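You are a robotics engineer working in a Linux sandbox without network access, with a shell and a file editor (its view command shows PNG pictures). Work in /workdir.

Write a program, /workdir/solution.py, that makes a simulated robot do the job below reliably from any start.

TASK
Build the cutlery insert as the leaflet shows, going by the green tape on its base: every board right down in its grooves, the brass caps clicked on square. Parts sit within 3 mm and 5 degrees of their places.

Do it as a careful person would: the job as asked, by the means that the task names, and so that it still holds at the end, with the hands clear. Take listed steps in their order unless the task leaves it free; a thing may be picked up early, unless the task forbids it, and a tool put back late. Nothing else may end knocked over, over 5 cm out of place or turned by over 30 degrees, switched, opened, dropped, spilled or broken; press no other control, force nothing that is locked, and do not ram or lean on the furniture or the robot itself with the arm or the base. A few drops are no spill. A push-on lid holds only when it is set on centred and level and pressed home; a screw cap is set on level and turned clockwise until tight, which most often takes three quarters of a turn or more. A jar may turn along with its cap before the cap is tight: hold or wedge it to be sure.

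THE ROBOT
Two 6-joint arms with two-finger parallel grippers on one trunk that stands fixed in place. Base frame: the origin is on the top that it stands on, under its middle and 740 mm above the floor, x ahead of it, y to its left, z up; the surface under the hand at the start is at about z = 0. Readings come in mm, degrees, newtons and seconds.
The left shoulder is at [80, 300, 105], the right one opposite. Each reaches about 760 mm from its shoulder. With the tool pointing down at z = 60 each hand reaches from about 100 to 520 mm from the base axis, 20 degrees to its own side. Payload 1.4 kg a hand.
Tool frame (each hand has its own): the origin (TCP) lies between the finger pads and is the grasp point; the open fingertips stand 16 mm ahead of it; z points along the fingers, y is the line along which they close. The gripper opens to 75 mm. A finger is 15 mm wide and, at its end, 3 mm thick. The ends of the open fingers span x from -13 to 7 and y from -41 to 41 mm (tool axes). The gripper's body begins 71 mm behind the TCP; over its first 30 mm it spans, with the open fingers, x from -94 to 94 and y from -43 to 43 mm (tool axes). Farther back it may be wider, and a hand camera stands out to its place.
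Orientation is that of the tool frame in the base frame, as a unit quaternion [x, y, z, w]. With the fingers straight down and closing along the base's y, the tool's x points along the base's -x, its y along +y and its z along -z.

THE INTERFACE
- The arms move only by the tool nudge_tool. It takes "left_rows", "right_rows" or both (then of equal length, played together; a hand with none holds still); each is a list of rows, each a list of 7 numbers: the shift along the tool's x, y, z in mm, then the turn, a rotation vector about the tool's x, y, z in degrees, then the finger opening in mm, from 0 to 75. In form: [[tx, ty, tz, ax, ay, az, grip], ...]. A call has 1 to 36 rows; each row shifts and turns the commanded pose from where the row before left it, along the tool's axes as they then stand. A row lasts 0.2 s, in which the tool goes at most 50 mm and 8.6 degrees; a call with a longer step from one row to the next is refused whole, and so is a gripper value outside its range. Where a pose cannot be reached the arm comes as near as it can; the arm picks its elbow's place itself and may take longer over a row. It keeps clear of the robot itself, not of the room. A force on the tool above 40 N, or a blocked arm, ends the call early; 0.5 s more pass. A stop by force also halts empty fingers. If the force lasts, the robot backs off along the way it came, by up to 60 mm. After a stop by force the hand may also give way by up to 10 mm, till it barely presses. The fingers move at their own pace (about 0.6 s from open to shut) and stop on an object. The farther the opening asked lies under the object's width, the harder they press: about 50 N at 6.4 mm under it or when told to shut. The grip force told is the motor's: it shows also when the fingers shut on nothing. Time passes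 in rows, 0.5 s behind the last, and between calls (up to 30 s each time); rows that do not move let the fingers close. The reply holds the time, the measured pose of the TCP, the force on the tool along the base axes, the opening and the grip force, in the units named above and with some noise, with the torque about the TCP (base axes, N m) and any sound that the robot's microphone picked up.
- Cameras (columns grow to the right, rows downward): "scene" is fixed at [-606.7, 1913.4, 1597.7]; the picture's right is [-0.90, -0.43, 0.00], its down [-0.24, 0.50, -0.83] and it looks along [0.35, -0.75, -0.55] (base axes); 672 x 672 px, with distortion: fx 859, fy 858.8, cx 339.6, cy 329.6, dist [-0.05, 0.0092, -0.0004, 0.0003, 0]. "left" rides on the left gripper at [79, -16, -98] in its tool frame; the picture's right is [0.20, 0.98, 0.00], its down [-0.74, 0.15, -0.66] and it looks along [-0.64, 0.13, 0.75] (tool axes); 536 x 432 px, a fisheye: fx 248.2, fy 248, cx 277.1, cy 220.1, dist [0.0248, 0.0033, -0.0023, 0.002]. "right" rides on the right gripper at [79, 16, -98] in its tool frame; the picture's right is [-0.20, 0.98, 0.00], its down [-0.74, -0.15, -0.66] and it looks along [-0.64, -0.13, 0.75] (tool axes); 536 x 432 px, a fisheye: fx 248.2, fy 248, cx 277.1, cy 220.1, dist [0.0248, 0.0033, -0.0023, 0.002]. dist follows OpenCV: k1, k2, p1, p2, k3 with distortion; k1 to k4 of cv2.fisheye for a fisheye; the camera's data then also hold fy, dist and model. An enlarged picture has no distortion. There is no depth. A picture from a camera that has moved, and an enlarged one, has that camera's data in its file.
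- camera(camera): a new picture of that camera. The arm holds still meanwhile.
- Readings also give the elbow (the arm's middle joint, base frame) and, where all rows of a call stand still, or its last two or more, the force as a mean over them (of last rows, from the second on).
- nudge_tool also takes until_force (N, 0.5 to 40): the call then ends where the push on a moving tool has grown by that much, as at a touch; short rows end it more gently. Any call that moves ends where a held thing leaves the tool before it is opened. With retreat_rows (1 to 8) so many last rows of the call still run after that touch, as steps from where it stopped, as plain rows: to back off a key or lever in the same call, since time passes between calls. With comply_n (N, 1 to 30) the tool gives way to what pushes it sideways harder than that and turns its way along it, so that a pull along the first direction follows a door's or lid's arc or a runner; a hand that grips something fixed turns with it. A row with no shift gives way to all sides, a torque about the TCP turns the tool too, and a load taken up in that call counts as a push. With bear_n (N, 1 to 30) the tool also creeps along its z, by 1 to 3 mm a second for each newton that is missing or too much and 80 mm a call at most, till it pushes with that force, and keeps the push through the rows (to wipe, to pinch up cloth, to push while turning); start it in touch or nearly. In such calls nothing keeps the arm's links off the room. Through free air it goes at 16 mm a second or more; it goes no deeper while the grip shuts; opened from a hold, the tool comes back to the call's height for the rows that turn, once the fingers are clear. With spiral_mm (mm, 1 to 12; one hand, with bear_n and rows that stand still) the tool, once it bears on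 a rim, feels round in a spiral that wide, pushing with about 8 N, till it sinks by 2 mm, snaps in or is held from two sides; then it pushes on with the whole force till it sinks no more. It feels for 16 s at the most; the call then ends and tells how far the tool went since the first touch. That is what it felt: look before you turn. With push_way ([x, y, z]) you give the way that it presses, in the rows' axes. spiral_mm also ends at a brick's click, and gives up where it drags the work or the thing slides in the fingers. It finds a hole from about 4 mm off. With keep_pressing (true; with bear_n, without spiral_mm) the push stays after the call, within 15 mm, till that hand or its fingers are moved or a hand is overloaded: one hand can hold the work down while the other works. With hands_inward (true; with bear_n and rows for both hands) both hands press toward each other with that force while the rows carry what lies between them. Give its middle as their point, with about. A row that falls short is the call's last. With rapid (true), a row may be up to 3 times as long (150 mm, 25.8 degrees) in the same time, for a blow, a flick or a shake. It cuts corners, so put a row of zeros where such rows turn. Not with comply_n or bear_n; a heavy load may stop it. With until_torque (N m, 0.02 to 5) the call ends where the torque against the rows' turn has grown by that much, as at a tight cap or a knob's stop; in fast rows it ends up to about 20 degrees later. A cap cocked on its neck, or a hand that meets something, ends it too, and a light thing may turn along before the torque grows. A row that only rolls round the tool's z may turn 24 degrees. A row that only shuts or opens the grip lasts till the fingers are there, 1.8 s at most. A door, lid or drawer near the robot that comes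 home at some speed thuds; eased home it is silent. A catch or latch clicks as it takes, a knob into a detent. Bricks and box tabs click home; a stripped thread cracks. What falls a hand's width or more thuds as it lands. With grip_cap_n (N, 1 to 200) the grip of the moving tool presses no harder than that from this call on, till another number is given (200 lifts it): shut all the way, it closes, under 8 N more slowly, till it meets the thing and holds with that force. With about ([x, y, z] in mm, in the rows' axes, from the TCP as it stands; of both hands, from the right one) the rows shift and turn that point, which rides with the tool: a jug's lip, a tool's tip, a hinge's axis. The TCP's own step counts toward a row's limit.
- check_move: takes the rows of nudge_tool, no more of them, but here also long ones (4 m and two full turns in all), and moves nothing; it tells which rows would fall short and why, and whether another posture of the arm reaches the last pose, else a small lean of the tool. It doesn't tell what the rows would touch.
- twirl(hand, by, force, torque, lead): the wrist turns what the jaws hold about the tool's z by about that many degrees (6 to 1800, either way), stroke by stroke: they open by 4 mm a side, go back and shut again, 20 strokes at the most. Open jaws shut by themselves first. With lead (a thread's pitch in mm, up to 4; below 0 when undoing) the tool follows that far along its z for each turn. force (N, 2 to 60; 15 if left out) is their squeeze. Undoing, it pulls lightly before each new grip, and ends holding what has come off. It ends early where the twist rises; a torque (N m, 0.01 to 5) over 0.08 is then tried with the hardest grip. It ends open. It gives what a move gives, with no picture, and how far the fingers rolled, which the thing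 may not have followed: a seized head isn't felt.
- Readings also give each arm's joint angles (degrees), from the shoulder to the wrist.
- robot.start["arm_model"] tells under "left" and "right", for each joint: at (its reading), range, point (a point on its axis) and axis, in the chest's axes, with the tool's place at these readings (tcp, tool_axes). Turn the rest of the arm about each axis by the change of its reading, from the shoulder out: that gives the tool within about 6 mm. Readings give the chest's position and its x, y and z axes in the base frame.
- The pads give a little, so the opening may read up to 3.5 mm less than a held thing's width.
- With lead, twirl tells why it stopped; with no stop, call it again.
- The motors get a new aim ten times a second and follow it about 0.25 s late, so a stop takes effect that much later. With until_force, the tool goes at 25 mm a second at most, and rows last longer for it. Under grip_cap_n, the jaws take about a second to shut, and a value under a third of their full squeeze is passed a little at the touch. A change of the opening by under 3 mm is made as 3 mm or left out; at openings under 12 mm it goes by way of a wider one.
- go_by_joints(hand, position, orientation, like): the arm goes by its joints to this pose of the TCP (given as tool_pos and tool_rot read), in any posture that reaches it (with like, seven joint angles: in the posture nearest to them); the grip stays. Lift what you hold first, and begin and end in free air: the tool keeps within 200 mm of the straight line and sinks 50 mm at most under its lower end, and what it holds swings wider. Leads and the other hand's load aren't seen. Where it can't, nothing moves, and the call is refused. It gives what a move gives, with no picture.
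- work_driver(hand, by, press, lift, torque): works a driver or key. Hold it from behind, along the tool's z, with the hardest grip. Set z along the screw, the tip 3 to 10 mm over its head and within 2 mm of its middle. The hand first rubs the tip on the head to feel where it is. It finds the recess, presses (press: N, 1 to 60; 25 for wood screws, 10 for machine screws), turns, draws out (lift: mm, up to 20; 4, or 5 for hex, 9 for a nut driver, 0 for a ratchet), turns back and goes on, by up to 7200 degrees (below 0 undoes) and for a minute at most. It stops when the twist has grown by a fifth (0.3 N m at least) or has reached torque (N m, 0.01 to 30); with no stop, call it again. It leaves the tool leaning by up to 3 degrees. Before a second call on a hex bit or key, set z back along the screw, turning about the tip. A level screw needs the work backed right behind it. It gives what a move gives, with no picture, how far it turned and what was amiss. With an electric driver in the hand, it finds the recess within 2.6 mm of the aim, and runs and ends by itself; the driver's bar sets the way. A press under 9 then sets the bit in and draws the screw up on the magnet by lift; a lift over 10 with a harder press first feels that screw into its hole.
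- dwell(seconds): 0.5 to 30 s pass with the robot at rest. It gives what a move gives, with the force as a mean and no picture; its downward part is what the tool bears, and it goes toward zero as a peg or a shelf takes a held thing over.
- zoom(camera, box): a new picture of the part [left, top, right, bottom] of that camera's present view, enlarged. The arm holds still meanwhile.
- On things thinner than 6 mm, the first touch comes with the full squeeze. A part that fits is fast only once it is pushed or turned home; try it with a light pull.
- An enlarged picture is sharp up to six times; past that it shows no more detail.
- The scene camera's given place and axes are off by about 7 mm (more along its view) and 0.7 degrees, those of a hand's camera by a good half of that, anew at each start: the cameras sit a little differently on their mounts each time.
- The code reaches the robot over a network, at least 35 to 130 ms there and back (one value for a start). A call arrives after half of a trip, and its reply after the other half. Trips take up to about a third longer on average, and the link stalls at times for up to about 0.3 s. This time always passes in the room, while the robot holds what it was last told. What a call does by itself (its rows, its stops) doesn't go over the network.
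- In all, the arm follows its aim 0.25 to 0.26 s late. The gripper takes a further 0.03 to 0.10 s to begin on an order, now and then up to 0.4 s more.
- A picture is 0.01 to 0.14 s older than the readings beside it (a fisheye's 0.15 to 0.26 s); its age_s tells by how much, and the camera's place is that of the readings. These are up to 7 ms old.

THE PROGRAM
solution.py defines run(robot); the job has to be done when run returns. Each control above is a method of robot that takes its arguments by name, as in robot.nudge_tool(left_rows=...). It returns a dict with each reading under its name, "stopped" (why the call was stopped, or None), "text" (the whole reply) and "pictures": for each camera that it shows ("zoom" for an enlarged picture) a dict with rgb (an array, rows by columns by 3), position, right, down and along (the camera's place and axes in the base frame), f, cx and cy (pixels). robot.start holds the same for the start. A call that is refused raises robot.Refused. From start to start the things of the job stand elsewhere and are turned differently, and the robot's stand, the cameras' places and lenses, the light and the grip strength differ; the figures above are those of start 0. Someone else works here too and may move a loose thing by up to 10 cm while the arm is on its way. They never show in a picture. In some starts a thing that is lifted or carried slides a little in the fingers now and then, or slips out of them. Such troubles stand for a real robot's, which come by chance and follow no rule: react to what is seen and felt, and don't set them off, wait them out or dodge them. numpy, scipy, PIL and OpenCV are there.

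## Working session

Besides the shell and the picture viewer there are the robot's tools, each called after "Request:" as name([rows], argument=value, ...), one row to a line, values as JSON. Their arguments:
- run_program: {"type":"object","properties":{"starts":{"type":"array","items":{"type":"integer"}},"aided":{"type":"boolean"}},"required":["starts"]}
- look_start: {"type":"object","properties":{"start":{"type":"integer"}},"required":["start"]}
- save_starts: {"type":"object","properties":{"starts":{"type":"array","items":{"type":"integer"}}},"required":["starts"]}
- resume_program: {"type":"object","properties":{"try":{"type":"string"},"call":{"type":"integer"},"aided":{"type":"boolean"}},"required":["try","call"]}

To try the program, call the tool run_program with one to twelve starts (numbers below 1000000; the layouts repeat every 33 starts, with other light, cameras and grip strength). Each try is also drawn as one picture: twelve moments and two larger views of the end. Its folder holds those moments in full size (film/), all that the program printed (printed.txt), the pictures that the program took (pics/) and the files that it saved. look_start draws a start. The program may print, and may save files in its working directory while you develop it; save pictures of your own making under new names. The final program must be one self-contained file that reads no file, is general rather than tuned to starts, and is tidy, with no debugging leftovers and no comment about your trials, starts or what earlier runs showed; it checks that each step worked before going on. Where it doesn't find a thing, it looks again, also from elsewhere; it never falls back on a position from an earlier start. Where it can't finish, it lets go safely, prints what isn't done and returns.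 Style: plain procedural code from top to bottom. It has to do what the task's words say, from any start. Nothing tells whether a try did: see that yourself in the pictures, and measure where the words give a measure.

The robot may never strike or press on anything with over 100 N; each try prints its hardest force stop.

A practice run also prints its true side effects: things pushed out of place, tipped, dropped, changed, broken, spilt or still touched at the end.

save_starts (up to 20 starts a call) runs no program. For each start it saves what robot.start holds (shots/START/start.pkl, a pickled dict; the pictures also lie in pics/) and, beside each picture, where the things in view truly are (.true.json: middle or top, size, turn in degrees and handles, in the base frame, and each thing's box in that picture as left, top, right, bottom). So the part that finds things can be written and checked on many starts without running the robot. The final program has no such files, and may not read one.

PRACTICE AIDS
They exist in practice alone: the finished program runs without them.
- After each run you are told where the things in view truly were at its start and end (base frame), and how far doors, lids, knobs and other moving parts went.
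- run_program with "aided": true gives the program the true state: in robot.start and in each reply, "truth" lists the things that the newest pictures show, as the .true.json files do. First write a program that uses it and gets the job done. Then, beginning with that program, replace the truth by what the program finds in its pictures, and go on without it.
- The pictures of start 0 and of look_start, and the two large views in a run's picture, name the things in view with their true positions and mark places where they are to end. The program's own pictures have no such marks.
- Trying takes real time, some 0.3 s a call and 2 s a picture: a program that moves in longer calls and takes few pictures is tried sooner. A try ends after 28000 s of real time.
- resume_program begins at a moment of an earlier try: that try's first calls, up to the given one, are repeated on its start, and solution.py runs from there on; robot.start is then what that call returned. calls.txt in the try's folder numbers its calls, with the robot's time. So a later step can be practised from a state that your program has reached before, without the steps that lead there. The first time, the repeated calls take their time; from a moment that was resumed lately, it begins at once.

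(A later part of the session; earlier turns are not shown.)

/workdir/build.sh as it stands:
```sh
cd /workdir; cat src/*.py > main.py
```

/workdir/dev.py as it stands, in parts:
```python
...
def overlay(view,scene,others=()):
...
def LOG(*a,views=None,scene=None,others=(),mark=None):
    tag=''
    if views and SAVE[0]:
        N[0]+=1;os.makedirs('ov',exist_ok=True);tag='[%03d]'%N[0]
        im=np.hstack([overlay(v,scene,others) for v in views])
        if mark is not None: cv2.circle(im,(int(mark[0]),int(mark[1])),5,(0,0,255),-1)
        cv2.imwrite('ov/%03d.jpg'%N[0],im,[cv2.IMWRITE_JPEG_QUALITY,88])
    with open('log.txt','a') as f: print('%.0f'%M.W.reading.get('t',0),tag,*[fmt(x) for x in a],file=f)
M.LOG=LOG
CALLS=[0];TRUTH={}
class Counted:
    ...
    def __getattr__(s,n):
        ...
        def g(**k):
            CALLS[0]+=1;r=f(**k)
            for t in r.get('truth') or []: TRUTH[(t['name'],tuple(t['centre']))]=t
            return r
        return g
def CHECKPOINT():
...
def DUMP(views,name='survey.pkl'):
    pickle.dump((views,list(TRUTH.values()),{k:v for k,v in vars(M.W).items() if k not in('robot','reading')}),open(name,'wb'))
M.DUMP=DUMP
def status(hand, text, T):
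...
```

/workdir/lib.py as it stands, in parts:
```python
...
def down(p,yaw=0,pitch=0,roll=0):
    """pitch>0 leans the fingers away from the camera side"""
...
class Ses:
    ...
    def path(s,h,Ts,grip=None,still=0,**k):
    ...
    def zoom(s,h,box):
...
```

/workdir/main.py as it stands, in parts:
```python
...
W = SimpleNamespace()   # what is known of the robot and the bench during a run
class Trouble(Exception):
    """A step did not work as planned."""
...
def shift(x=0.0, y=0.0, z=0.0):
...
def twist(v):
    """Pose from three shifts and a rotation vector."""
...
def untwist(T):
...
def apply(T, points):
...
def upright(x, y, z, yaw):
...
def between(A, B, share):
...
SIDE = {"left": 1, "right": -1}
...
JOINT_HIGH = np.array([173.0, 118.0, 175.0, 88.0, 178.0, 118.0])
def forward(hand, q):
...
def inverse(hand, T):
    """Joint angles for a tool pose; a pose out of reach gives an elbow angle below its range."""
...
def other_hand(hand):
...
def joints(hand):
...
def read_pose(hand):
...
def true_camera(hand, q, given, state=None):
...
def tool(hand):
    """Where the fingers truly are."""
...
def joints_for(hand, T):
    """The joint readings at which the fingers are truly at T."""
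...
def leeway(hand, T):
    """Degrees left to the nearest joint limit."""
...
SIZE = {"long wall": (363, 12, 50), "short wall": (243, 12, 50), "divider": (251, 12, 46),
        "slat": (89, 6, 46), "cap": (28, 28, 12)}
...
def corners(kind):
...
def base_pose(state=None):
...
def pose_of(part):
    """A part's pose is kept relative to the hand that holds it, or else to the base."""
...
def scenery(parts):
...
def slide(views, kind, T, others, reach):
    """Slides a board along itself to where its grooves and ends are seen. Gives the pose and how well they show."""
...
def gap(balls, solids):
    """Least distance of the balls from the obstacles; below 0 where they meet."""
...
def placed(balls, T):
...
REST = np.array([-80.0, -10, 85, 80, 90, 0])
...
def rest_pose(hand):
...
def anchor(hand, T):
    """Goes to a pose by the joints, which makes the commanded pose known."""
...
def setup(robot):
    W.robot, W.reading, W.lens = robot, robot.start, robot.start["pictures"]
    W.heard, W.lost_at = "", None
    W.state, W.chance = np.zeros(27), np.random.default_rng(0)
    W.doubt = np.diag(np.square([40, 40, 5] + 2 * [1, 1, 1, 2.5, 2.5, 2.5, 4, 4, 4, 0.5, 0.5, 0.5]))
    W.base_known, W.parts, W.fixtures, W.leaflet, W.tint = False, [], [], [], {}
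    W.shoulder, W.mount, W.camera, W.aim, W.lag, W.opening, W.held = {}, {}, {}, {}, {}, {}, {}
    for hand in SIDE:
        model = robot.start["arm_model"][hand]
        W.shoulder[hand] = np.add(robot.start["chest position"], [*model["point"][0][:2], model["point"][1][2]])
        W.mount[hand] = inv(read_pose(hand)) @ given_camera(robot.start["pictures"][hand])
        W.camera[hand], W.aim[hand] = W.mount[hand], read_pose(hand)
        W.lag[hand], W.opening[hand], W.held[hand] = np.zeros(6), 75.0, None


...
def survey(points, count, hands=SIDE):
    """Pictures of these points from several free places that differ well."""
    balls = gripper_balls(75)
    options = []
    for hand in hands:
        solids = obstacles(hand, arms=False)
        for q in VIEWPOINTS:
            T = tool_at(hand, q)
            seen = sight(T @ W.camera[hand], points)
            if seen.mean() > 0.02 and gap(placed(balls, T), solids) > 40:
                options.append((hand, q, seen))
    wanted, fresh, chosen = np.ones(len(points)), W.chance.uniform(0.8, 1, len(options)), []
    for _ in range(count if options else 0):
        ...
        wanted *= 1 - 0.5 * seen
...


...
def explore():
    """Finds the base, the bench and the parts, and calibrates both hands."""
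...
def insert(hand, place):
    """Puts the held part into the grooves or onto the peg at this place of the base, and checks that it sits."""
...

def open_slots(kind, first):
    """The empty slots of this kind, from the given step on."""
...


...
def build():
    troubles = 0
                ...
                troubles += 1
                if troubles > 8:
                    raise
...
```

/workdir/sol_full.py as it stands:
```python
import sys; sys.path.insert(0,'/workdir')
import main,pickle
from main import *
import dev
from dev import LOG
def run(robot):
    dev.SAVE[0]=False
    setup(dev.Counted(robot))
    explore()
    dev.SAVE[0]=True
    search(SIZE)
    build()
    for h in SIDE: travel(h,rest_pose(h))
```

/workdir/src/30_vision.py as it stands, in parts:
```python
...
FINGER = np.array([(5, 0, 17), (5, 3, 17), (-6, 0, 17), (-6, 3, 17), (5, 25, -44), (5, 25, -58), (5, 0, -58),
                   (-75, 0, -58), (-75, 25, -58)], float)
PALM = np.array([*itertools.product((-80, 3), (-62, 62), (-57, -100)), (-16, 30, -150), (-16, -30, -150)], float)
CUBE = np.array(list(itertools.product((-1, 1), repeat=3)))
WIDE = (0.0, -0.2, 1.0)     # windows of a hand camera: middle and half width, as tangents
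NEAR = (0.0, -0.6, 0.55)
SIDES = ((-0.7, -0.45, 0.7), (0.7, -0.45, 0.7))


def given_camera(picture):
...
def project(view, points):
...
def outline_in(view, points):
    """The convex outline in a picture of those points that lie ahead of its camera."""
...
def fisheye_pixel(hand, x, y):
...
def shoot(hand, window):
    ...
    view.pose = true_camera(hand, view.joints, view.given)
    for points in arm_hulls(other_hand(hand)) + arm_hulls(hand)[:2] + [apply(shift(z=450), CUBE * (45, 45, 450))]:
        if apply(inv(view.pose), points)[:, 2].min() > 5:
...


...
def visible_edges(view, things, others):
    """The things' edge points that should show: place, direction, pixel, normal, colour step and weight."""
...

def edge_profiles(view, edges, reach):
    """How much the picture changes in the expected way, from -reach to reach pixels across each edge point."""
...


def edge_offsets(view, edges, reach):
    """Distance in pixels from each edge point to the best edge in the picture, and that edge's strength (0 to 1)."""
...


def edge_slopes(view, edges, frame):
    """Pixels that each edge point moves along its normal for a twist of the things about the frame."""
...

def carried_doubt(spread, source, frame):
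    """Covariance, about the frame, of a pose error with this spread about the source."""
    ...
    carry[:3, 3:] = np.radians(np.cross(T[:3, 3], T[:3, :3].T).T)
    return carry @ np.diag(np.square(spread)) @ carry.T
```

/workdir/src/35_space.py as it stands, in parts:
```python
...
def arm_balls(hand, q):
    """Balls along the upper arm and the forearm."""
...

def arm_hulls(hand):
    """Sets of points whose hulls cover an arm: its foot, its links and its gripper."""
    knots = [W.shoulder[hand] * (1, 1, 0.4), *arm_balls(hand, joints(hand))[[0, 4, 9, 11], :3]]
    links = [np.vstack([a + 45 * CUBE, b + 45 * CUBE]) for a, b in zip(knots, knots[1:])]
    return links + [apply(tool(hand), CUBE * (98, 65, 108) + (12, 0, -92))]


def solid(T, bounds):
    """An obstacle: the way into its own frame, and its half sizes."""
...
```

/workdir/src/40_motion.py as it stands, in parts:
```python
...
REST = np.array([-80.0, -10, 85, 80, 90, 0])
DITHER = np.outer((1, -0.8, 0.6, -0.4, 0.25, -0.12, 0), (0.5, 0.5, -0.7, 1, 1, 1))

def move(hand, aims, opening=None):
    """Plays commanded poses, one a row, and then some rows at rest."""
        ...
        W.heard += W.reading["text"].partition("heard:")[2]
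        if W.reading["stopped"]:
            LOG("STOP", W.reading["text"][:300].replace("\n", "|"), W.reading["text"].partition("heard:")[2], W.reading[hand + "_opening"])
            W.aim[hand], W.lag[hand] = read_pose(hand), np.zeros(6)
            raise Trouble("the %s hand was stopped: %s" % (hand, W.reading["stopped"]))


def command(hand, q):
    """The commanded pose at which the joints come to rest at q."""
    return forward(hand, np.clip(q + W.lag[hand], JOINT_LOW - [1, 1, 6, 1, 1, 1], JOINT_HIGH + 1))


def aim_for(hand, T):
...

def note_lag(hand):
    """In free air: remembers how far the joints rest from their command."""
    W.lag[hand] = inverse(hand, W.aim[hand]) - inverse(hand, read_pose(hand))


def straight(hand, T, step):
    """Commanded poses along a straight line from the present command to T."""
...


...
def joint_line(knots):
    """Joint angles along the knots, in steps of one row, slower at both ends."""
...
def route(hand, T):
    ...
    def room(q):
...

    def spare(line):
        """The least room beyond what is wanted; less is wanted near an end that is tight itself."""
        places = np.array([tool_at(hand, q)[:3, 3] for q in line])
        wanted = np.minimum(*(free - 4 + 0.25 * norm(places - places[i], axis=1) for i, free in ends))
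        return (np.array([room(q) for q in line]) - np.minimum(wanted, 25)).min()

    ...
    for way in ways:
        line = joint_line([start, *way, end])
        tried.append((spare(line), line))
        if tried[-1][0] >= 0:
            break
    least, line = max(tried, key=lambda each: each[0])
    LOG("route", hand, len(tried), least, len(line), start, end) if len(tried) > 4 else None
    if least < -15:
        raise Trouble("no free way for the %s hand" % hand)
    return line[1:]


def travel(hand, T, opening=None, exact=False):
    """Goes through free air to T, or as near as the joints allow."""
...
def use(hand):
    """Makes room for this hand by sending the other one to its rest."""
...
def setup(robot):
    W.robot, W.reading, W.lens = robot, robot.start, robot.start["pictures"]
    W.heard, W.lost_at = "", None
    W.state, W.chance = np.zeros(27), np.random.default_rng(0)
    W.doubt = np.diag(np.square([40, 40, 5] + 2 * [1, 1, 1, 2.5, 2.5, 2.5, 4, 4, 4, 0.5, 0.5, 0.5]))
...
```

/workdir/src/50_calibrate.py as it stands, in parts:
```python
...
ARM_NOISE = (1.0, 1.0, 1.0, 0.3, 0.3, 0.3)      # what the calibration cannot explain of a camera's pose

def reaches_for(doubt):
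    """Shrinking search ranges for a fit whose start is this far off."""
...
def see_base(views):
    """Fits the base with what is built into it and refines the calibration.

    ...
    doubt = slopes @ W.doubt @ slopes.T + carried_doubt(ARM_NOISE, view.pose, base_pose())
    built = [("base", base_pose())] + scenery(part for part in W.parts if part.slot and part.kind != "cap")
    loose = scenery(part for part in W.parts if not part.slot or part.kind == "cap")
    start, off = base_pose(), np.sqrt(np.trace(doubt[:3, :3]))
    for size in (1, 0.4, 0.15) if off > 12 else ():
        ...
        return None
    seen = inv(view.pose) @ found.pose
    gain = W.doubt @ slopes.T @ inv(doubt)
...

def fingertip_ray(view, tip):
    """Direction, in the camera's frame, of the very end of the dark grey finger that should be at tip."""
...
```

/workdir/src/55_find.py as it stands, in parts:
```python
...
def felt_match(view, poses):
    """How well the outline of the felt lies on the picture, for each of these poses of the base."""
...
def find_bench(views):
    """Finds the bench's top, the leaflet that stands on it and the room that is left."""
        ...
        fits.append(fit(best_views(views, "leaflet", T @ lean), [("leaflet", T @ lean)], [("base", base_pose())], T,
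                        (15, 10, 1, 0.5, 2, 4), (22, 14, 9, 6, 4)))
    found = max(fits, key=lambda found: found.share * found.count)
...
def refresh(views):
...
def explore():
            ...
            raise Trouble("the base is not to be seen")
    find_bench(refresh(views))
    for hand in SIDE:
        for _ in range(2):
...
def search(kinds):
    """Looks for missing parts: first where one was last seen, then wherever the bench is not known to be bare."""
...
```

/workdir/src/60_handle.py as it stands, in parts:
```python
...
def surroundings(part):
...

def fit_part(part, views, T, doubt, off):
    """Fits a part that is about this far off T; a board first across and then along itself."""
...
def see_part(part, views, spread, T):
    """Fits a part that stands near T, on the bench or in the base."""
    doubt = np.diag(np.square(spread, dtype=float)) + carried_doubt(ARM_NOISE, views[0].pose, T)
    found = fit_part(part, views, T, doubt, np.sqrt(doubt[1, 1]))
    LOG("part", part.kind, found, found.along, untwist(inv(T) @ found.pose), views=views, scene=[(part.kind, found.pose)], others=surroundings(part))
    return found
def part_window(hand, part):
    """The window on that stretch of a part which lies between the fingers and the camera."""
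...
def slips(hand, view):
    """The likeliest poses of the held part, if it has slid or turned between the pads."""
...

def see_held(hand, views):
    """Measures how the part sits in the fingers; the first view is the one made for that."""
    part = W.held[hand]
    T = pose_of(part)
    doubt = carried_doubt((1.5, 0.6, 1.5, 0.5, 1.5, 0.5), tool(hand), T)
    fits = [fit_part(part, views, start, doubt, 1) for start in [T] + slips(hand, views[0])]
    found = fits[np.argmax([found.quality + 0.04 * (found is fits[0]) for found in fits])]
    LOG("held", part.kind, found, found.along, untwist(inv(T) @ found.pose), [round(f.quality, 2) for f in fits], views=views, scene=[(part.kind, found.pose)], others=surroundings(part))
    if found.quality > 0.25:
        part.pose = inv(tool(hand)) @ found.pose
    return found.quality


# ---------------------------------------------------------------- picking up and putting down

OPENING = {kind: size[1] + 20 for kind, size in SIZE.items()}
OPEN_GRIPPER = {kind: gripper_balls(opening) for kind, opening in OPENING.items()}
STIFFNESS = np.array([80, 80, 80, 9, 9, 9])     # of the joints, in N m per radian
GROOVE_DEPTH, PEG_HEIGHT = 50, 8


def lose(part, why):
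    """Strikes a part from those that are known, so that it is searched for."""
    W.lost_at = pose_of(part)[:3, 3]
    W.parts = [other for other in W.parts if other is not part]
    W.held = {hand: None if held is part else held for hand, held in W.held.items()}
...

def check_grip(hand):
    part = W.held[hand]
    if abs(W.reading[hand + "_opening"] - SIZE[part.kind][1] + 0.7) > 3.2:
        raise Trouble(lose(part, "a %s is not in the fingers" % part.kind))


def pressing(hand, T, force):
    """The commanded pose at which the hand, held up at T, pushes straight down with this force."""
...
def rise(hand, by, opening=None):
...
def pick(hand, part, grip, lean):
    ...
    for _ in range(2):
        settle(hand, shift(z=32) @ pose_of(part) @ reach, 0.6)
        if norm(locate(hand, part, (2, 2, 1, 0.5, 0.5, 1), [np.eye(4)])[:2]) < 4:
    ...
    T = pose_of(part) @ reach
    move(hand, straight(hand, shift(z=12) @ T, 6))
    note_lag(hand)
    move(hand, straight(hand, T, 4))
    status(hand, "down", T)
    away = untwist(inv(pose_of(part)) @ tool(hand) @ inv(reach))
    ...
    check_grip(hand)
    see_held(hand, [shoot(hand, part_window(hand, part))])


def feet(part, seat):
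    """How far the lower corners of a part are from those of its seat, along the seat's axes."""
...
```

```bash
cd /workdir
cat > solution.py <<'E'
import sys; sys.path.insert(0,'/workdir')
import main,pickle
from main import *
import dev
def run(robot):
    setup(robot)
    print(robot.start['arm_model']['left']['range'])
    hand='left'
    anchor('right',forward('right',REST))
    anchor(hand,forward(hand,REST))
    def chk(name,q):
        line=np.linspace(REST,q,36);P=[forward(hand,x) for x in line]
        rows=[untwist(inv(A)@B).tolist()+[75] for A,B in zip(P,P[1:])]
        r=robot.check_move(left_rows=rows)
        print(name,q,'|',r['text'][:260].replace('\n',' / '),'|',[k for k in r if k not in('text',)] if name=='a' else '')
    chk('a',[0,0,75,84,90,0])
    for j,vals in ((5,(117,118,119,120,-119)),(3,(88,89,90)),(2,(24,20,16)),(0,(66,72,78,84,-140))):
        for v in vals:
            q=np.array([0,0,75,84,90,0.]);q[j]=v;chk('j%d'%j,q)
    for q in ([60,-25,105,84,90,90],[72,-25,105,84,90,-90],[60,-30,90,70,90,0],[72,25,55,80,105,90],[72,30,60,62,75,-90],[-120,-25,105,84,90,90]):chk('v',np.array(q,float))
E
```

```text
(no output)
```

Request:
run_program(starts=[2], aided=true)

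```text
start 2: the program ran to its end; ended at 6 s after 25 calls; force stops 0; side effects: none; picture: runs/020_start2/film.png
truly, at the start (base frame, mm): long oak wall middle [365.0, 312.0, 29.0], turned 0.0 degrees; short oak wall middle [320.0, 398.0, 29.0], turned 0.0 degrees; long oak wall middle [365.0, 355.0, 29.0], turned 0.0 degrees; short oak wall middle [320.0, 441.0, 29.0], turned 0.0 degrees; walnut divider middle [320.0, 484.0, 27.0], turned 0.0 degrees; walnut divider middle [320.0, -212.0, 27.0], turned 0.0 degrees; walnut divider middle [320.0, -255.0, 27.0], turned 0.0 degrees; beech slat middle [210.0, -345.0, 27.0], turned -90.0 degrees; beech slat middle [254.0, -345.0, 27.0], turned -90.0 degrees; beech slat middle [298.0, -345.0, 27.0], turned -90.0 degrees; beech slat middle [342.0, -345.0, 27.0], turned -90.0 degrees; beech slat middle [386.0, -345.0, 27.0], turned -90.0 degrees; beech slat middle [430.0, -345.0, 27.0], turned -90.0 degrees; beech slat middle [474.0, -345.0, 27.0], turned -90.0 degrees; brass corner cap middle [618.0, 404.0, 6.0], turned -142.0 degrees; brass corner cap middle [431.0, 535.0, 6.0], turned -57.0 degrees
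truly, at the end (base frame, mm): long oak wall middle [365.0, 312.0, 29.0], turned 0.0 degrees; short oak wall middle [320.0, 398.0, 29.0], turned 0.0 degrees; long oak wall middle [365.0, 355.0, 29.0], turned 0.0 degrees; short oak wall middle [320.0, 441.0, 29.0], turned 0.0 degrees; walnut divider middle [320.0, 484.0, 27.0], turned 0.0 degrees; walnut divider middle [320.0, -212.0, 27.0], turned 0.0 degrees; walnut divider middle [320.0, -255.0, 27.0], turned 0.0 degrees; beech slat middle [210.0, -345.0, 27.0], turned -90.0 degrees; beech slat middle [254.0, -345.0, 27.0], turned -90.0 degrees; beech slat middle [298.0, -345.0, 27.0], turned -90.0 degrees; beech slat middle [342.0, -345.0, 27.0], turned -90.0 degrees; beech slat middle [386.0, -345.0, 27.0], turned -90.0 degrees; beech slat middle [430.0, -345.0, 27.0], turned -90.0 degrees; beech slat middle [474.0, -345.0, 27.0], turned -90.0 degrees; brass corner cap middle [618.0, 404.0, 6.0], turned -142.0 degrees; brass corner cap middle [431.0, 535.0, 6.0], turned -57.0 degrees
[[-148.0, 173.0], [-88.0, 118.0], [0.0, 0.0], [2.0, 175.0], [-88.0, 88.0], [2.0, 178.0], [-118.0, 118.0]]
a [0, 0, 75, 84, 90, 0] | every row is in reach | ['stopped', 'every row is in reach', 'truth', 'pictures']
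j5 [  0.   0.  75.  84.  90. 117.] | every row is in reach | 
j5 [  0.   0.  75.  84.  90. 118.] | every row is in reach | 
j5 [  0.   0.  75.  84.  90. 119.] | left hand would fall short: row 35 (row 35: joint 6 at its end (1 is at the shoulder); short by 4.0 mm and 1.0 degrees; no clear posture reaches the last pose from here; it does with the tool turned by [-4.0, -14.0, -1.0] degrees about the base axes) | 
j5 [  0.   0.  75.  84.  90. 120.] | left hand would fall short: row 35 (row 35: joint 6 at its end (1 is at the shoulder); short by 8.0 mm and 1.0 degrees; no clear posture reaches the last pose from here; it does with the tool turned by [-4.0, -14.0, -1.0] degrees about the base axes) | 
j5 [   0.    0.   75.   84.   90. -119.] | every row is in reach | 
j3 [ 0.  0. 75. 88. 90.  0.] | every row is in reach | 
j3 [ 0.  0. 75. 89. 90.  0.] | left hand would fall short: row 35 (row 35: joint 4 at its end (1 is at the shoulder); short by 11.0 mm and 2.0 degrees; no clear posture reaches the last pose from here; it does with the tool turned by [10.0, -11.0, 3.0] degrees about the base axes) | 
j3 [ 0.  0. 75. 90. 90.  0.] | left hand would fall short: row 30, 35 (row 30: joint 4 at its end (1 is at the shoulder); short by 10.0 mm and 2.0 degrees; no clear posture reaches the last pose from here; it does with the tool turned by [10.0, -11.0, 3.0] degrees about the base axes) | 
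j2 [ 0.  0. 24. 84. 90.  0.] | every row is in reach | 
j2 [ 0.  0. 20. 84. 90.  0.] | every row is in reach | 
j2 [ 0.  0. 16. 84. 90.  0.] | every row is in reach | 
j0 [66.  0. 75. 84. 90.  0.] | every row is in reach | 
j0 [72.  0. 75. 84. 90.  0.] | every row is in reach | 
j0 [78.  0. 75. 84. 90.  0.] | every row is in reach | 
j0 [84.  0. 75. 84. 90.  0.] | every row is in reach | 
j0 [-140.    0.   75.   84.   90.    0.] | every row is in reach | 
v [ 60. -25. 105.  84.  90.  90.] | every row is in reach | 
v [ 72. -25. 105.  84.  90. -90.] | every row is in reach | 
v [ 60. -30.  90.  70.  90.   0.] | every row is in reach | 
v [ 72.  25.  55.  80. 105.  90.] | every row is in reach | 
v [ 72.  30.  60.  62.  75. -90.] | every row is in reach | 
v [-120.  -25.  105.   84.   90.   90.] | every row is in reach |
```

```bash
cd /workdir && cp -r src src_017 && python - <<'E'
import re
def sub(path,old,new,count=1):
    s=open(path).read()
    assert old in s,(path,old)
    open(path,'w').write(s.replace(old,new,count))
def replace_def(path,name,new):
    s=open(path).read()
    m=re.search(r'^def %s\(.*?(?=^\S|\Z)'%name,s[s.index('def %s('%name):].replace('def %s('%name,'def %s('%name,1),re.S|re.M)
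    i=s.index('def %s('%name)
    j=re.search(r'\n\n\n(?=\S)|\Z',s[i:]).start()+i
    tail=s[j:] if j<len(s) else '\n'
    open(path,'w').write(s[:i]+new.strip('\n')+tail)
open('edit.py','w').write('''import re
def sub(path,old,new,count=1):
    path='/workdir/src/'+path
    s=open(path).read()
    assert old in s,(path,old)
    open(path,'w').write(s.replace(old,new,count))
def redef(path,name,new):
    path='/workdir/src/'+path
    s=open(path).read()
    i=s.index('def %s('%name)
    j=re.search(r'\\n\\n\\n(?=\\S)|\\Z',s[i:]).start()+i
    new=new.strip('\\n')
    if not new:
        open(path,'w').write(s[:i]+s[j:].lstrip('\\n') if j<len(s) else s[:i].rstrip('\\n')+'\\n');return
    open(path,'w').write(s[:i]+new+(s[j:] if j<len(s) else '\\n'))
''')
E
python - <<'E'
import sys; sys.path.insert(0,'/workdir')
from edit import *
# ---------------- motion
sub('40_motion.py','''DITHER = np.outer(''','''FRICTION = np.array([0.17, 0.22, 0.15, 0.25, 0.38, 0.3])     # degrees by which the joints trail their command
DITHER = np.outer(''')
sub('40_motion.py','''        if W.reading["stopped"]:
''','''        if W.reading["stopped"] or "out of reach" in W.reading["text"]:
''')
sub('40_motion.py','''LOG("STOP", W.reading["text"][:300].replace("\\n", "|"), W.reading["text"].partition("heard:")[2], W.reading[hand + "_opening"])''','''LOG("STOP", W.reading["stopped"], [line for line in W.reading["text"].split("\\n") if "reach" in line], joints(hand), tool(hand)[:3, 3], W.reading["text"].partition("heard:")[2], W.reading[hand + "_opening"])''')
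sub('40_motion.py','''(hand, W.reading["stopped"]))''','''(hand, W.reading["stopped"] or "out of reach"))''')
sub('40_motion.py','''JOINT_LOW - [1, 1, 6, 1, 1, 1], JOINT_HIGH + 1))''','''JOINT_LOW + [1, 1, -6, 0.4, 1, 0.4], JOINT_HIGH - 0.4))''')
redef('40_motion.py','note_lag','''
def note_lag(hand):
    """In free air, after a dither: learns how far the joints sag from their command."""
    W.lag[hand] = 0.4 * W.lag[hand] + 0.6 * np.clip(inverse(hand, W.aim[hand]) - inverse(hand, read_pose(hand)), -2, 2)
''')
redef('40_motion.py','straight','''
def through(hand, poses):
    """Commanded poses that take the hand through these poses, each a little ahead for the joints' friction."""
    aims, last, lead = [], joints(hand), np.zeros(6)
    for T in poses:
        q = joints_for(hand, T)
        lead = np.clip(lead + 2 * (q - last), -FRICTION, FRICTION)
        aims.append(command(hand, q + lead))
        last = q
    return aims


def line(A, B, step):
    """Poses along the straight way from A to B."""
    way = untwist(inv(A) @ B)
    count = int(max(norm(way[:3]) / step, norm(way[3:]) / 4)) + 1
    return [between(A, B, k / count) for k in range(1, count + 1)]


def straight(hand, T, step):
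    return through(hand, line(tool(hand), T, step))
''')
redef('40_motion.py','dither','''
def dither(hand, T):
    """Commanded poses that sway ever less about T, so that the joints' friction leaves the hand right there."""
    q = joints_for(hand, T)
    return [command(hand, q + sway) for sway in DITHER]
''')
sub('40_motion.py','''DITHER = np.outer((1, -0.8, 0.6, -0.4, 0.25, -0.12, 0), (0.5, 0.5, -0.7, 1, 1, 1))''','''DITHER = np.outer((2.2, -1.8, 1.4, -1, 0.6, -0.3, 0), FRICTION * (1, 1, -1.5, 1, 1, 1))''')
redef('40_motion.py','settle','''
def settle(hand, T):
    move(hand, straight(hand, T, 15) + dither(hand, T))
    note_lag(hand)
''')
sub('40_motion.py','''    def spare(line):''','''    def spare(path):''')
sub('40_motion.py','''for q in line])
        wanted''','''for q in path])
        wanted''')
sub('40_motion.py','''room(q) for q in line]''','''room(q) for q in path]''')
sub('40_motion.py','''        line = joint_line([start, *way, end])
        tried.append((spare(line), line))''','''        path = joint_line([start, *way, end])
        tried.append((spare(path), path))''')
sub('40_motion.py','''least, line = max(''','''least, path = max(''')
sub('40_motion.py','''len(line), start''','''len(path), start''')
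sub('40_motion.py','''return line[1:]''','''return path[1:]''')
sub('40_motion.py','''    W.heard, W.lost_at = "", None
''','''    W.heard, W.lost_at, W.watch = "", None, None
''')
# ---------------- vision
redef('30_vision.py','shoot','''
def enlarge(camera, frame):
    picture = W.robot.zoom(camera=camera, box=np.round(frame).astype(int).tolist())["pictures"]["zoom"]
    return SimpleNamespace(hand=camera, rgb=picture["rgb"], f=picture["f"], given=given_camera(picture),
                           centre=np.array([picture["cx"], picture["cy"]]))


def covered(view, hulls):
    """The pixels that the hulls of these sets of points cover."""
    mask = np.zeros(view.rgb.shape[:2], np.uint8)
    for points in hulls:
        cv2.fillConvexPoly(mask, outline_in(view, points), 1)
    return mask > 0


def grip_hulls(hand):
    """Sets of points, in the tool frame, whose hulls cover the fingers and the palm."""
    finger = FINGER + [0, W.reading[hand + "_opening"] / 2, 0]
    return [finger, finger * [1, -1, 1], PALM]


def shoot(hand, window):
    """An enlarged picture from a hand's camera, with its calibrated pose and a mask of the robot."""
    x, y, half = window
    pixels = np.array([[fisheye_pixel(hand, x + i, y + j) for i in (-half, half)] for j in (-half, half)])
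    limit = np.array(W.lens[hand]["rgb"].shape[1::-1])
    low = np.clip([pixels[:, 0, 0].mean(), pixels[0, :, 1].mean()], 0, limit - 20)
    view = enlarge(hand, np.r_[low, np.clip([pixels[:, 1, 0].mean(), pixels[1, :, 1].mean()], low + 20, limit)])
    view.joints, view.pose = joints(hand), W.camera[hand]
    view.gripper = covered(view, grip_hulls(hand))
    view.pose = true_camera(hand, view.joints, view.given)
    hulls = arm_hulls(other_hand(hand)) + arm_hulls(hand)[:2] + [POLE]
    hidden = view.gripper | covered(view, [points for points in hulls if apply(inv(view.pose), points)[:, 2].min() > 5])
    view.free = cv2.distanceTransform(np.uint8(~hidden), cv2.DIST_L2, 3) > 3 + view.f / 90
    return view
''')
sub('30_vision.py','''WIDE = (''','''POLE = CUBE * (45, 45, 450) + (0, 0, 450)
WIDE = (''')
sub('30_vision.py','''NEAR = (0.0, -0.6, 0.55)
SIDES = ((-0.7, -0.45, 0.7), (0.7, -0.45, 0.7))
''','')
sub('30_vision.py','''# windows of a hand camera: middle and half width, as tangents''','''# a window of a hand camera: middle and half width, as tangents''')
redef('30_vision.py','edge_profiles','''
def edge_profiles(view, edges, reach, blur):
    """How much the picture changes in the expected way, from -reach to reach pixels across each edge point."""
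    image = cv2.GaussianBlur(view.rgb.astype(np.float32), (0, 0), blur) + 8
    across = np.arange(-reach - 1, reach + 2)[:, None] * edges.normals[:, None]
    colours = 0
    for step in (-1.5, 0, 1.5):
        grid = (edges.pixels + step * edges.normals[:, ::-1] * [1, -1])[:, None] + across
        colours = colours + cv2.remap(image, grid.astype(np.float32), None, cv2.INTER_LINEAR, borderMode=cv2.BORDER_REPLICATE)
    level = ndimage.uniform_filter1d(colours, 9, axis=1, mode="nearest")[:, 1:-1]
    return np.einsum("nkc,nc->nk", (colours[:, 2:] - colours[:, :-2]) / level, edges.channels) * (0.3 + blur)
''')
redef('30_vision.py','edge_offsets','''
def edge_offsets(view, edges, spans):
    """Distance in pixels from each edge point to the best edge within its span, and that edge's strength (0 to 1)."""
    reach = int(spans.max())
    profiles = edge_profiles(view, edges, reach + 1, 0.73 + np.median(spans) / 30)
    before, middle, after = profiles[:, :-2], profiles[:, 1:-1], profiles[:, 2:]
    offsets = np.arange(-reach, reach + 1)
    out = np.abs(offsets) / spans[:, None]
    peaks = middle * ((middle >= before) & (middle >= after) & (out <= 1))
    at = np.arange(len(peaks)), (peaks * (1 - 0.5 * out)).argmax(1)
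    fine = 0.5 * (before[at] - after[at]) / np.minimum(before[at] - 2 * middle[at] + after[at], -1e-6)
    return offsets[at[1]] + np.clip(fine, -1, 1), np.clip(peaks[at] / (0.03 + 0.15 * edges.contrast), 0, 1)
''')
redef('30_vision.py','fit','''
def fit(views, things, others, frame, doubt, scale=3.0):
    """Moves the things as one, with the frame, until their edges lie on those in the pictures.

    doubt is the covariance of the frame's pose; the search begins that many deviations wide and narrows.
    Gives the frame's pose, its covariance, and the share and the amount of the edges that were found."""
    prior = inv(doubt)
    found = nothing = SimpleNamespace(pose=frame, cov=doubt, share=0.0, count=0.0)
    for scale in scale * 0.6 ** np.arange(12):
        moved = [(kind, found.pose @ inv(frame) @ T) for kind, T in things]
        rows = []
        for view in views:
            edges = visible_edges(view, moved, others)
            if len(edges.points) > 3:
                slopes = edge_slopes(view, edges, found.pose)
                spans = np.clip(scale * np.sqrt(((slopes @ doubt) * slopes).sum(1)), 3, 45)
                rows.append(np.c_[slopes, np.transpose(edge_offsets(view, edges, spans)), edges.weights, spans])
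        if not rows:
            return nothing
        rows = np.vstack(rows)
        slopes, (offsets, strength, weights, spans) = rows[:, :6], rows[:, 6:].T
        away, step = untwist(inv(frame) @ found.pose), np.zeros(6)
        for width in (1.0, 0.6, 0.4, 0.3, 0.2, 0.2):
            misfit = (offsets - slopes @ step) / np.maximum(width * spans, 1.0)
            trust = weights * strength ** 2 / (1 + misfit ** 2) ** 2 / (spans / 2) ** 2
            information = slopes.T @ (slopes * trust[:, None]) + prior
            step = np.linalg.solve(information, slopes.T @ (trust * offsets) - prior @ away)
        agree = (np.abs(offsets - slopes @ step) < np.maximum(1.5, 0.6 * norm(slopes[:, :3], axis=1))) & (strength > 0.4)
        found = SimpleNamespace(pose=found.pose @ twist(step), cov=inv(information),
                                share=weights @ agree / weights.sum(), count=weights @ agree)
        if np.percentile(spans, 80) < 4.5 and scale < 1:
            break
    return found
''')
sub('30_vision.py','''def carried_doubt(''','''def doubt_of(spread):
    return np.diag(np.square(spread, dtype=float))


def carried_doubt(''')
sub('30_vision.py','''carry @ np.diag(np.square(spread)) @ carry.T''','''carry @ doubt_of(spread) @ carry.T''')
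redef('35_space.py','arm_hulls','''
def arm_hulls(hand):
    """Sets of points whose hulls cover an arm: its foot, its links, its gripper and its camera."""
    knots = [W.shoulder[hand] * (1, 1, 0.4), *arm_balls(hand, joints(hand))[[0, 4, 9, 11], :3], apply(tool(hand), (-44, 0, -115))]
    links = [np.vstack([a + size * BALL, b + size * BALL]) for a, b, size in zip(knots, knots[1:], (60, 52, 55, 48, 40))]
    camera = np.vstack([CUBE * 20 + W.mount[hand][:3, 3] + (8, 0, -9), CUBE * 10 + (-10, 0, -140)])
    return links + [apply(tool(hand), points) for points in (*grip_hulls(hand), camera)]
''')
sub('30_vision.py','''POLE = ''','''BALL = np.vstack([CUBE * 0.6, np.eye(3), -np.eye(3)])
POLE = ''')
# ---------------- calibration
redef('50_calibrate.py','reaches_for','''
def fit_base(views, T, doubt):
    """Fits the base, with what is built into it, near the pose T; from other starts too while the fit is poor."""
    built = [("base", np.eye(4))] + [(part.kind, part.pose) for part in W.parts if part.slot and part.kind != "cap"]
    loose = [(kind, T @ inv(base_pose()) @ pose) for kind, pose in
             scenery(part for part in W.parts if not part.slot or part.kind == "cap")]
    fits = []
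    for away in W.chance.multivariate_normal(np.zeros(6), doubt, 6) * np.array([[0], [0], [1], [1], [2], [2]]):
        start = T @ twist(away)
        fits.append(fit(views, [(kind, start @ pose) for kind, pose in built], loose, start, doubt, 7 if len(fits) == 1 else 4))
        if fits[-1].share > 0.85:
            break
    found = max(fits, key=lambda found: found.share * found.count ** 0.3)
    LOG("base", views[0].hand, found, untwist(inv(T) @ found.pose), [round(f.share, 2) for f in fits], views=views, scene=[(k, found.pose @ pose) for k, pose in built], others=loose)
    return found
''')
sub('50_calibrate.py','''"""Fits the base with what is built into it and refines the calibration.''','''"""Fits the base to pictures from one place of a hand, and refines the calibration.''')
s=open('/workdir/src/50_calibrate.py').read()
i=s.index('    built = [("base", base_pose())] + scenery');j=s.index('    seen = inv(view.pose) @ found.pose')
s=s[:i]+'''    start, rough = base_pose(), np.trace(doubt[:3, :3]) > 12 ** 2
    for size in (1, 0.4, 0.15) if rough else ():
        trials = [start @ twist(v) for v in size * W.chance.multivariate_normal(np.zeros(6), doubt, 600)]
        start = trials[np.argmax(felt_match(view, trials))]
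    found = fit_base(views, start, doubt * (36 / np.trace(doubt[:3, :3]) if rough else 1))
    if found.share < 0.6 or found.count < 60:
        return None
'''+s[j:]
s=s.replace('''def fingertip_ray(''','''def overview(base):
    """The scene camera's picture of the base, placed so that it shows the base at this pose; none if it shows badly."""
    lens = W.lens["scene"]
    camera = given_camera(lens)
    whole = SimpleNamespace(pose=camera, f=lens["f"], centre=np.array([lens["cx"], lens["cy"]]))
    pixels = project(whole, apply(base, CUBE * (150, 210, 60) + (0, 0, 60)))
    view = enlarge("scene", np.clip([*pixels.min(0), *pixels.max(0)], 0, len(lens["rgb"])))
    if W.watch is None:
        view.pose = camera
        doubt = carried_doubt((7, 7, 12, 0.7, 0.7, 0.7), camera, base) + doubt_of((8, 8, 3, 1, 1, 1.5))
    else:
        view.pose, doubt = base @ W.watch, doubt_of((0.7, 0.7, 0.3, 0.1, 0.1, 0.2))
    view.free = ~covered(view, [points for hand in SIDE for points in arm_hulls(hand)])
    found = fit_base([view], base, doubt)
    if found.share < 0.6 or found.count < 100:
        return []
    W.watch = inv(found.pose) @ view.pose
    view.pose = base @ W.watch
    return [view]


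def fingertip_ray(''')
open('/workdir/src/50_calibrate.py','w').write(s)
sub('55_find.py','''(15, 10, 1, 0.5, 2, 4), (22, 14, 9, 6, 4)))''','''doubt_of((15, 10, 1, 0.5, 2, 4)), 1.5))''')
sub('55_find.py','''    find_bench(refresh(views))
    DUMP(views)''','''    use("left")
    overview(base_pose())
    find_bench(refresh(views))
    DUMP(views)''')
E
grep -n "reaches_for\|SIDES\|NEAR" src/*.py; cat /tmp/t6.py
```

```text
src/30_vision.py:149:        colours = colours + cv2.remap(image, grid.astype(np.float32), None, cv2.INTER_LINEAR, borderMode=cv2.BORDER_REPLICATE)
src/30_vision.py:212:    ahead, behind = (cv2.remap(image, (pixels + step * edges.normals).astype(np.float32), None, cv2.INTER_LINEAR,
src/55_find.py:52:                               flags=cv2.WARP_INVERSE_MAP | cv2.INTER_NEAREST, borderValue=np.nan)
src/60_handle.py:12:    found = fit(views, [(part.kind, T)], others, T, doubt, reaches_for(off))
src/60_handle.py:163:        views = [shoot(hand, window) for window in (part_window(hand, part), *SIDES)]
src/60_handle.py:250:    views = [shoot(hand, window) for window in (part_window(hand, part), *SIDES)]
import sys; sys.path.insert(0,'/workdir')
import main,pickle,cv2,numpy as np,dev,os,time
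from main import *
os.chdir('/tmp/o');open('log.txt','w');dev.SAVE[0]=False
NAME={'long oak wall':'long wall','short oak wall':'short wall','walnut divider':'divider','beech slat':'slat','brass corner cap':'cap'}
for f in sys.argv[1:]:
    V,TR,Wd=pickle.load(open('/workdir/runs/%s/survey.pkl'%f,'rb'))
    vars(W).update(Wd);W.reading={};W.parts=[]
    dev.LOG('=====',f)
    t=time.time();find_bench(V);find_parts(V)
    b=[t for t in TR if 'base' in t['name']]
    B=upright(*b[0]['centre'][:2],0,0) if b else base_pose()
    out=[]
    for p in W.parts:
        T=B@p.pose;c=[t for t in TR if NAME.get(t['name'])==p.kind]
        t0=min(c,key=lambda t:norm(T[:2,3]-t['centre'][:2]));m=90 if p.kind=='cap' else 180
        out.append('%s%.0f/%.0f%s'%(p.kind[0:2],norm(T[:2,3]-t0['centre'][:2]),abs((heading(T)-t0['yaw']+m/2)%m-m/2),'F' if 'wall' in p.kind and abs(heading(T))>90 else ''))
    print(f,'%.0fs'%(time.time()-t),{k:missing(k) for k in SIZE if missing(k)},*out)
```

```bash
cd /workdir && python - <<'E'
import sys; sys.path.insert(0,'/workdir')
from edit import *
sub('50_calibrate.py','''    loose = [(kind, T @ inv(base_pose()) @ pose) for kind, pose in
             scenery(part for part in W.parts if not part.slot or part.kind == "cap")]
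''','''    loose = scenery(part for part in W.parts if not part.slot or part.kind == "cap")
''')
H='60_handle.py'
redef(H,'fit_part','''
def fit_part(part, views, T, doubt):
    """Fits a part that is near T; a board first across and then along itself."""
    others = surroundings(part)
    found = fit(views, [(part.kind, T)], others, T, doubt, 2.5)
    along = found.share
    if part.kind != "cap":
        T, along = slide(views, part.kind, found.pose, others, 2 + 3 * np.sqrt(doubt[0, 0]))
        found = fit(views, [(part.kind, T)], others, T, doubt, 0.5)
    found.along, found.quality = along, found.share * (0.3 + 0.7 * along) * min(1, found.count / 15)
    return found
''')
sub(H,'''    doubt = np.diag(np.square(spread, dtype=float)) + carried_doubt(ARM_NOISE, views[0].pose, T)
    found = fit_part(part, views, T, doubt, np.sqrt(doubt[1, 1]))
''','''    found = fit_part(part, views, T, doubt_of(spread) + carried_doubt(ARM_NOISE, views[0].pose, T))
''')
redef(H,'see_held','''
def see_held(hand, views):
    """Measures how the part sits in the fingers; the first view is the one made for that."""
    check_grip(hand)
    part = W.held[hand]
    T = pose_of(part)
    doubt = carried_doubt((1.5, 0.6, 2.5, 0.5, 2, 0.4), tool(hand), T)
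    fits = [fit_part(part, views, T, doubt)]
    if fits[0].quality < 0.6:
        fits += [fit_part(part, views, start, doubt) for start in slips(hand, views[0])]
    found = fits[np.argmax([found.quality + 0.12 * (found is fits[0]) for found in fits])]
    LOG("held", part.kind, found, found.along, untwist(inv(T) @ found.pose), [round(f.quality, 2) for f in fits], views=views, scene=[(part.kind, found.pose)], others=surroundings(part))
    if found.quality > 0.25:
        part.pose = inv(tool(hand)) @ found.pose


def look_over(hand, part):
    """Pictures of a part over the base, from this hand and from the scene camera; notes where the base appears."""
    views = [shoot(hand, part_window(hand, part)), shoot(hand, WIDE)]
    base = see_base(views)
    W.seen = W.seen if base is None else base
    views += overview(W.seen)
    DUMP(views, "look%d.pkl" % W.reading["t"])
    return views
''')
sub(H,'''shift(z=32) @ pose_of(part) @ reach, 0.6)''','''shift(z=32) @ pose_of(part) @ reach)''')
sub(H,'''    move(hand, straight(hand, shift(z=12) @ T, 6))
    note_lag(hand)
    move(hand, straight(hand, T, 4))
''','''    move(hand, straight(hand, T, 5))
''')
sub(H,'''    check_grip(hand)
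    see_held(hand, [shoot(hand, part_window(hand, part))])


def feet''','''    see_held(hand, [shoot(hand, part_window(hand, part))])


def feet''')
s=open('/workdir/src/'+H).read()
s=s[:s.index('def feet(')]+'''def feet(part, place):
    """How far the lower corners of a part are from where they belong, along the axes of that place of the base."""
    points = corners(part.kind)[::2]
    return apply(inv(W.seen @ place) @ pose_of(part), points) - points


def holding_at(hand, place, height=0.0):
    """The pose of the hand that has its part at this height over a place of the base."""
    return W.seen @ place @ shift(z=height) @ inv(W.held[hand].pose)


def measure(hand, place):
    """Looks how far the lower corners of the held part are from where they belong."""
    see_held(hand, look_over(hand, W.held[hand]))
    LOG("feet", feet(W.held[hand], place)[[0, 3]].ravel(), "pose", untwist(inv(W.seen @ place) @ pose_of(W.held[hand])), "true", TRUE(W.held[hand]))
    return feet(W.held[hand], place)


def line_up(hand, place, height, tolerance):
    """Brings the held part to this height over its place, as the cameras see both."""
    for count in range(5):
        off = np.abs(measure(hand, place) - (0, 0, height)).max(0)
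        if max(off[:2]) < tolerance + 0.3 * count and off[2] < 3:
            break
        if leeway(hand, holding_at(hand, place)) < -2:
            raise Trouble("a %s has turned too far in the fingers" % W.held[hand].kind)
        settle(hand, holding_at(hand, place, height))


def feel_in(hand, place, entry, sway):
    """Lowers the held part to the mouth of its grooves, sways it there and lowers it on. Tells whether it went in."""
    kind = W.held[hand].kind
    yaw = np.degrees(2 * sway / max(SIZE[kind][0], 150))
    steps = [(0, 0, 3, 0), (0, 0, 0, 0), (0, 0, -3, 0)]
    steps += [(x * sway, y * sway, -5, a * yaw) for x, y, a in
              ((0, 1, 0), (0, -1, 0), (1, 0, 1), (-1, 0, -1), (-0.7, 0.7, 0.7), (0.7, -0.7, -0.7), (0, 0, 0))]
    steps += [(0, 0, -8, 0), (0, 0, -11, 0)]
    move(hand, through(hand, [holding_at(hand, place @ upright(*step), entry) for step in steps]))
    status(hand, "felt", holding_at(hand, place, entry - 11))
    return measure(hand, place)[:, 2].max() < entry - (3 if kind == "cap" else 5.5)


def push_home(hand, place):
    """Takes a board down its grooves, level, with more force if it sticks. Tells whether it is right down."""
    heights = feet(W.held[hand], place)[:, 2]
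    for height, force in ((22, 0), (0, 4), (0, 10), (0, 18))[W.held[hand].kind == "slat":]:
        level, T = holding_at(hand, place, heights.mean()), holding_at(hand, place, height)
        move(hand, through(hand, [level] + line(level, T, 5)) + [pressing(hand, T, force)] * (force > 0))
        status(hand, "home", T)
        heights = measure(hand, place)[:, 2]
        if heights.max() < 2.5 or heights.max() > height + 14:
            break
    move(hand, [aim_for(hand, tool(hand))])
    return heights.max() < 6


def click(hand, place):
    """Presses a cap ever harder until it is heard to snap on."""
    T = holding_at(hand, place)
    for force in range(8, 48, 4):
        move(hand, [pressing(hand, T, force - 2), pressing(hand, T, force)])
        status(hand, "press %d" % force, T)
        if "snap" in W.heard or norm(W.reading[hand + "_contact_force"]) > 32 or norm((tool(hand) - T)[:3, 3]) > 12:
            break
    move(hand, [pressing(hand, T, force / 2), aim_for(hand, T)])
    return "snap" in W.heard


def let_go(hand, place):
    """Opens the fingers on a part that stands at this place of the base, and rises clear of it."""
    part = W.held[hand]
    move(hand, [], OPENING[part.kind])
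    part.pose, W.held[hand] = place, None
    rise(hand, 60)


def insert(hand, place):
    """Puts the held part into the grooves or onto the peg at this place of the base, and checks that it sits."""
    part, W.seen, W.heard = W.held[hand], base_pose(), ""
    entry = PEG_HEIGHT if part.kind == "cap" else GROOVE_DEPTH
    travel(hand, holding_at(hand, place, max(entry, 30) + 22), exact=True)
    for sway in (1.5, 2.5, 3.5):
        line_up(hand, place, entry + 7, 1)
        if feel_in(hand, place, entry, sway) and (click if part.kind == "cap" else push_home)(hand, place):
            break
        LOG("RETRY")
        rise(hand, entry + 12 - feet(part, place)[:, 2].min())
    else:
        raise Trouble("a %s does not go into its place" % part.kind)
    let_go(hand, place)
    found = see_part(part, look_over(hand, part), (1, 1, 2, 0.5, 1, 0.5), W.seen @ place)
    off = np.abs(apply(inv(W.seen @ place) @ found.pose, corners(part.kind)) - corners(part.kind)).max(0)
    LOG("check", off, found.quality, "true", TRUE(part))
    if found.quality > 0.45 and off[2] > 5 and part.kind != "cap":
        part.pose = inv(W.seen) @ found.pose
        raise Trouble("a %s is not right down" % part.kind)


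def stand(hand, place):
    """Leaves the held part standing at this place, on the felt or the bench."""
    W.seen = base_pose()
    travel(hand, holding_at(hand, place, 70), exact=True)
    line_up(hand, place, 16, 3)
    T = holding_at(hand, place, -1)
    move(hand, straight(hand, T, 4))
    for force in (1.5, 3):
        move(hand, [pressing(hand, shift(z=-1) @ T, force)])
    status(hand, "stand", T)
    move(hand, [aim_for(hand, shift(z=-1) @ tool(hand))])
    let_go(hand, place)
'''
open('/workdir/src/'+H,'w').write(s)
sub('40_motion.py','W.heard, W.lost_at, W.watch = "", None, None','W.heard, W.lost_at, W.watch, W.seen = "", None, None, None')
s=open('dev.py').read()
s=s.replace("""            for t in r.get('truth') or []: TRUTH[(t['name'],tuple(t['centre']))]=t
""","""            for t in r.get('truth') or []: TRUTH[(t['name'],tuple(t['centre']))]=t
            if r.get('truth') and n=='zoom': LAST[:]=r['truth']
""").replace("CALLS=[0];","CALLS=[0];LAST=[];")
s=s.replace("""    pickle.dump((views,list(TRUTH.values()),{k:v for k,v in vars(M.W).items() if k not in('robot','reading')}),open(name,'wb'))""",
"""    d={k:v for k,v in vars(M.W).items() if k not in(('robot','lens','bare','bench') if name.startswith('look') else ('robot',))}
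    d['reading']={k:v for k,v in d['reading'].items() if k not in('pictures',)}
    os.makedirs('dump',exist_ok=True)
    pickle.dump((views,list(LAST if name.startswith('look') else TRUTH.values()),d),open('dump/'+name,'wb'))""")
s+='''
NAME={'long wall':'long oak wall','short wall':'short oak wall','divider':'walnut divider','slat':'beech slat','cap':'brass corner cap'}
def TRUE(part):
    W=M.W;c=[t for t in LAST if t['name']==NAME[part.kind]]
    if not c: return '-'
    p=M.pose_of(part)[:3,3];t=min(c,key=lambda t:M.norm(p[:2]-t['centre'][:2]))
    return '%s y%s t%s'%([int(x) for x in t['centre']],t['yaw'],t['tilt']) if M.norm(p[:2]-t['centre'][:2])<30 else '-'
M.TRUE=TRUE
'''
s=s.replace("im=np.hstack([overlay(v,scene,others) for v in views])","im=np.hstack([cv2.resize(overlay(v,scene,others),(536,536),interpolation=cv2.INTER_AREA) for v in views])")
open('dev.py','w').write(s)
E
sh build.sh; sed -i 's#runs/%s/survey.pkl#runs/%s/survey.pkl#' /tmp/t6.py; mkdir -p /tmp/o; python /tmp/t6.py 016_start10 016_start17 016_start7 017_start2 017_start7
```

```text
016_start10 18s {} lo20/2 lo16/2 sh19/2 sh23/2 di9/3 di27/2 di8/3 sl15/2 sl14/2 sl14/2 sl13/2 sl13/2 sl14/2 sl16/1 ca581/20 ca632/43 ca30/4 ca27/1
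016_start17 17s {} lo4/0 lo4/0 sh4/0 sh4/1 di12/0 di11/0 di6/0 sl11/1 sl11/1 sl10/1 sl11/1 sl12/1 sl11/0 sl11/0 ca647/39 ca8/0 ca4/0 ca667/24
016_start7 22s {} lo8/1 lo7/0 sh9/1 sh9/1 di3/0 di4/1 di11/1 sl4/5 sl2/0 sl2/0 sl5/1 sl4/1 sl4/1 sl6/0 ca10/2 ca612/23 ca12/2 ca552/43
017_start2 23s {'slat': 1, 'cap': 1} lo12/0 lo10/1 sh14/0 sh13/1 di13/1 di8/0 di5/0 sl8/1 sl9/1 sl7/0 sl8/1 sl7/0 sl8/0 ca613/24 ca16/0 ca625/33
017_start7 17s {} lo7/0 lo8/0 sh8/0 sh12/0 di3/0 di5/0 di9/2 sl6/0 sl3/0 sl3/0 sl6/1 sl6/1 sl6/0 sl6/1 ca13/2 ca10/3 ca612/22 ca554/36
```

```bash
cd /workdir && python - <<'E'
import sys; sys.path.insert(0,'/workdir')
from edit import *
sub('90_run.py','if troubles > 8:','if troubles > PATIENCE:')
sub('90_run.py','def open_slots','PATIENCE = 8     # mishaps that are made good before the job is given up\n\n\ndef open_slots')
sub('55_find.py','''            if seen.mean() > 0.02 and gap(placed(balls, T), solids) > 40:''','''            if seen.mean() > 0.02 and gap(placed(balls, T), solids) > 40 and gap(arm_balls(hand, q)[2:], solids) > 10:''')
E
sh build.sh; cat > solution.py <<'E'
import sys; sys.path.insert(0,'/workdir')
import main,pickle
from main import *
import dev
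from dev import LOG
main.PATIENCE=2
def run(robot):
    dev.SAVE[0]=False
    setup(dev.Counted(robot))
    explore()
    search(SIZE)
    dev.SAVE[0]=True
    build()
    for h in SIDE: travel(h,rest_pose(h))
E
cp solution.py sol_full.py
```

```text
(no output)
```

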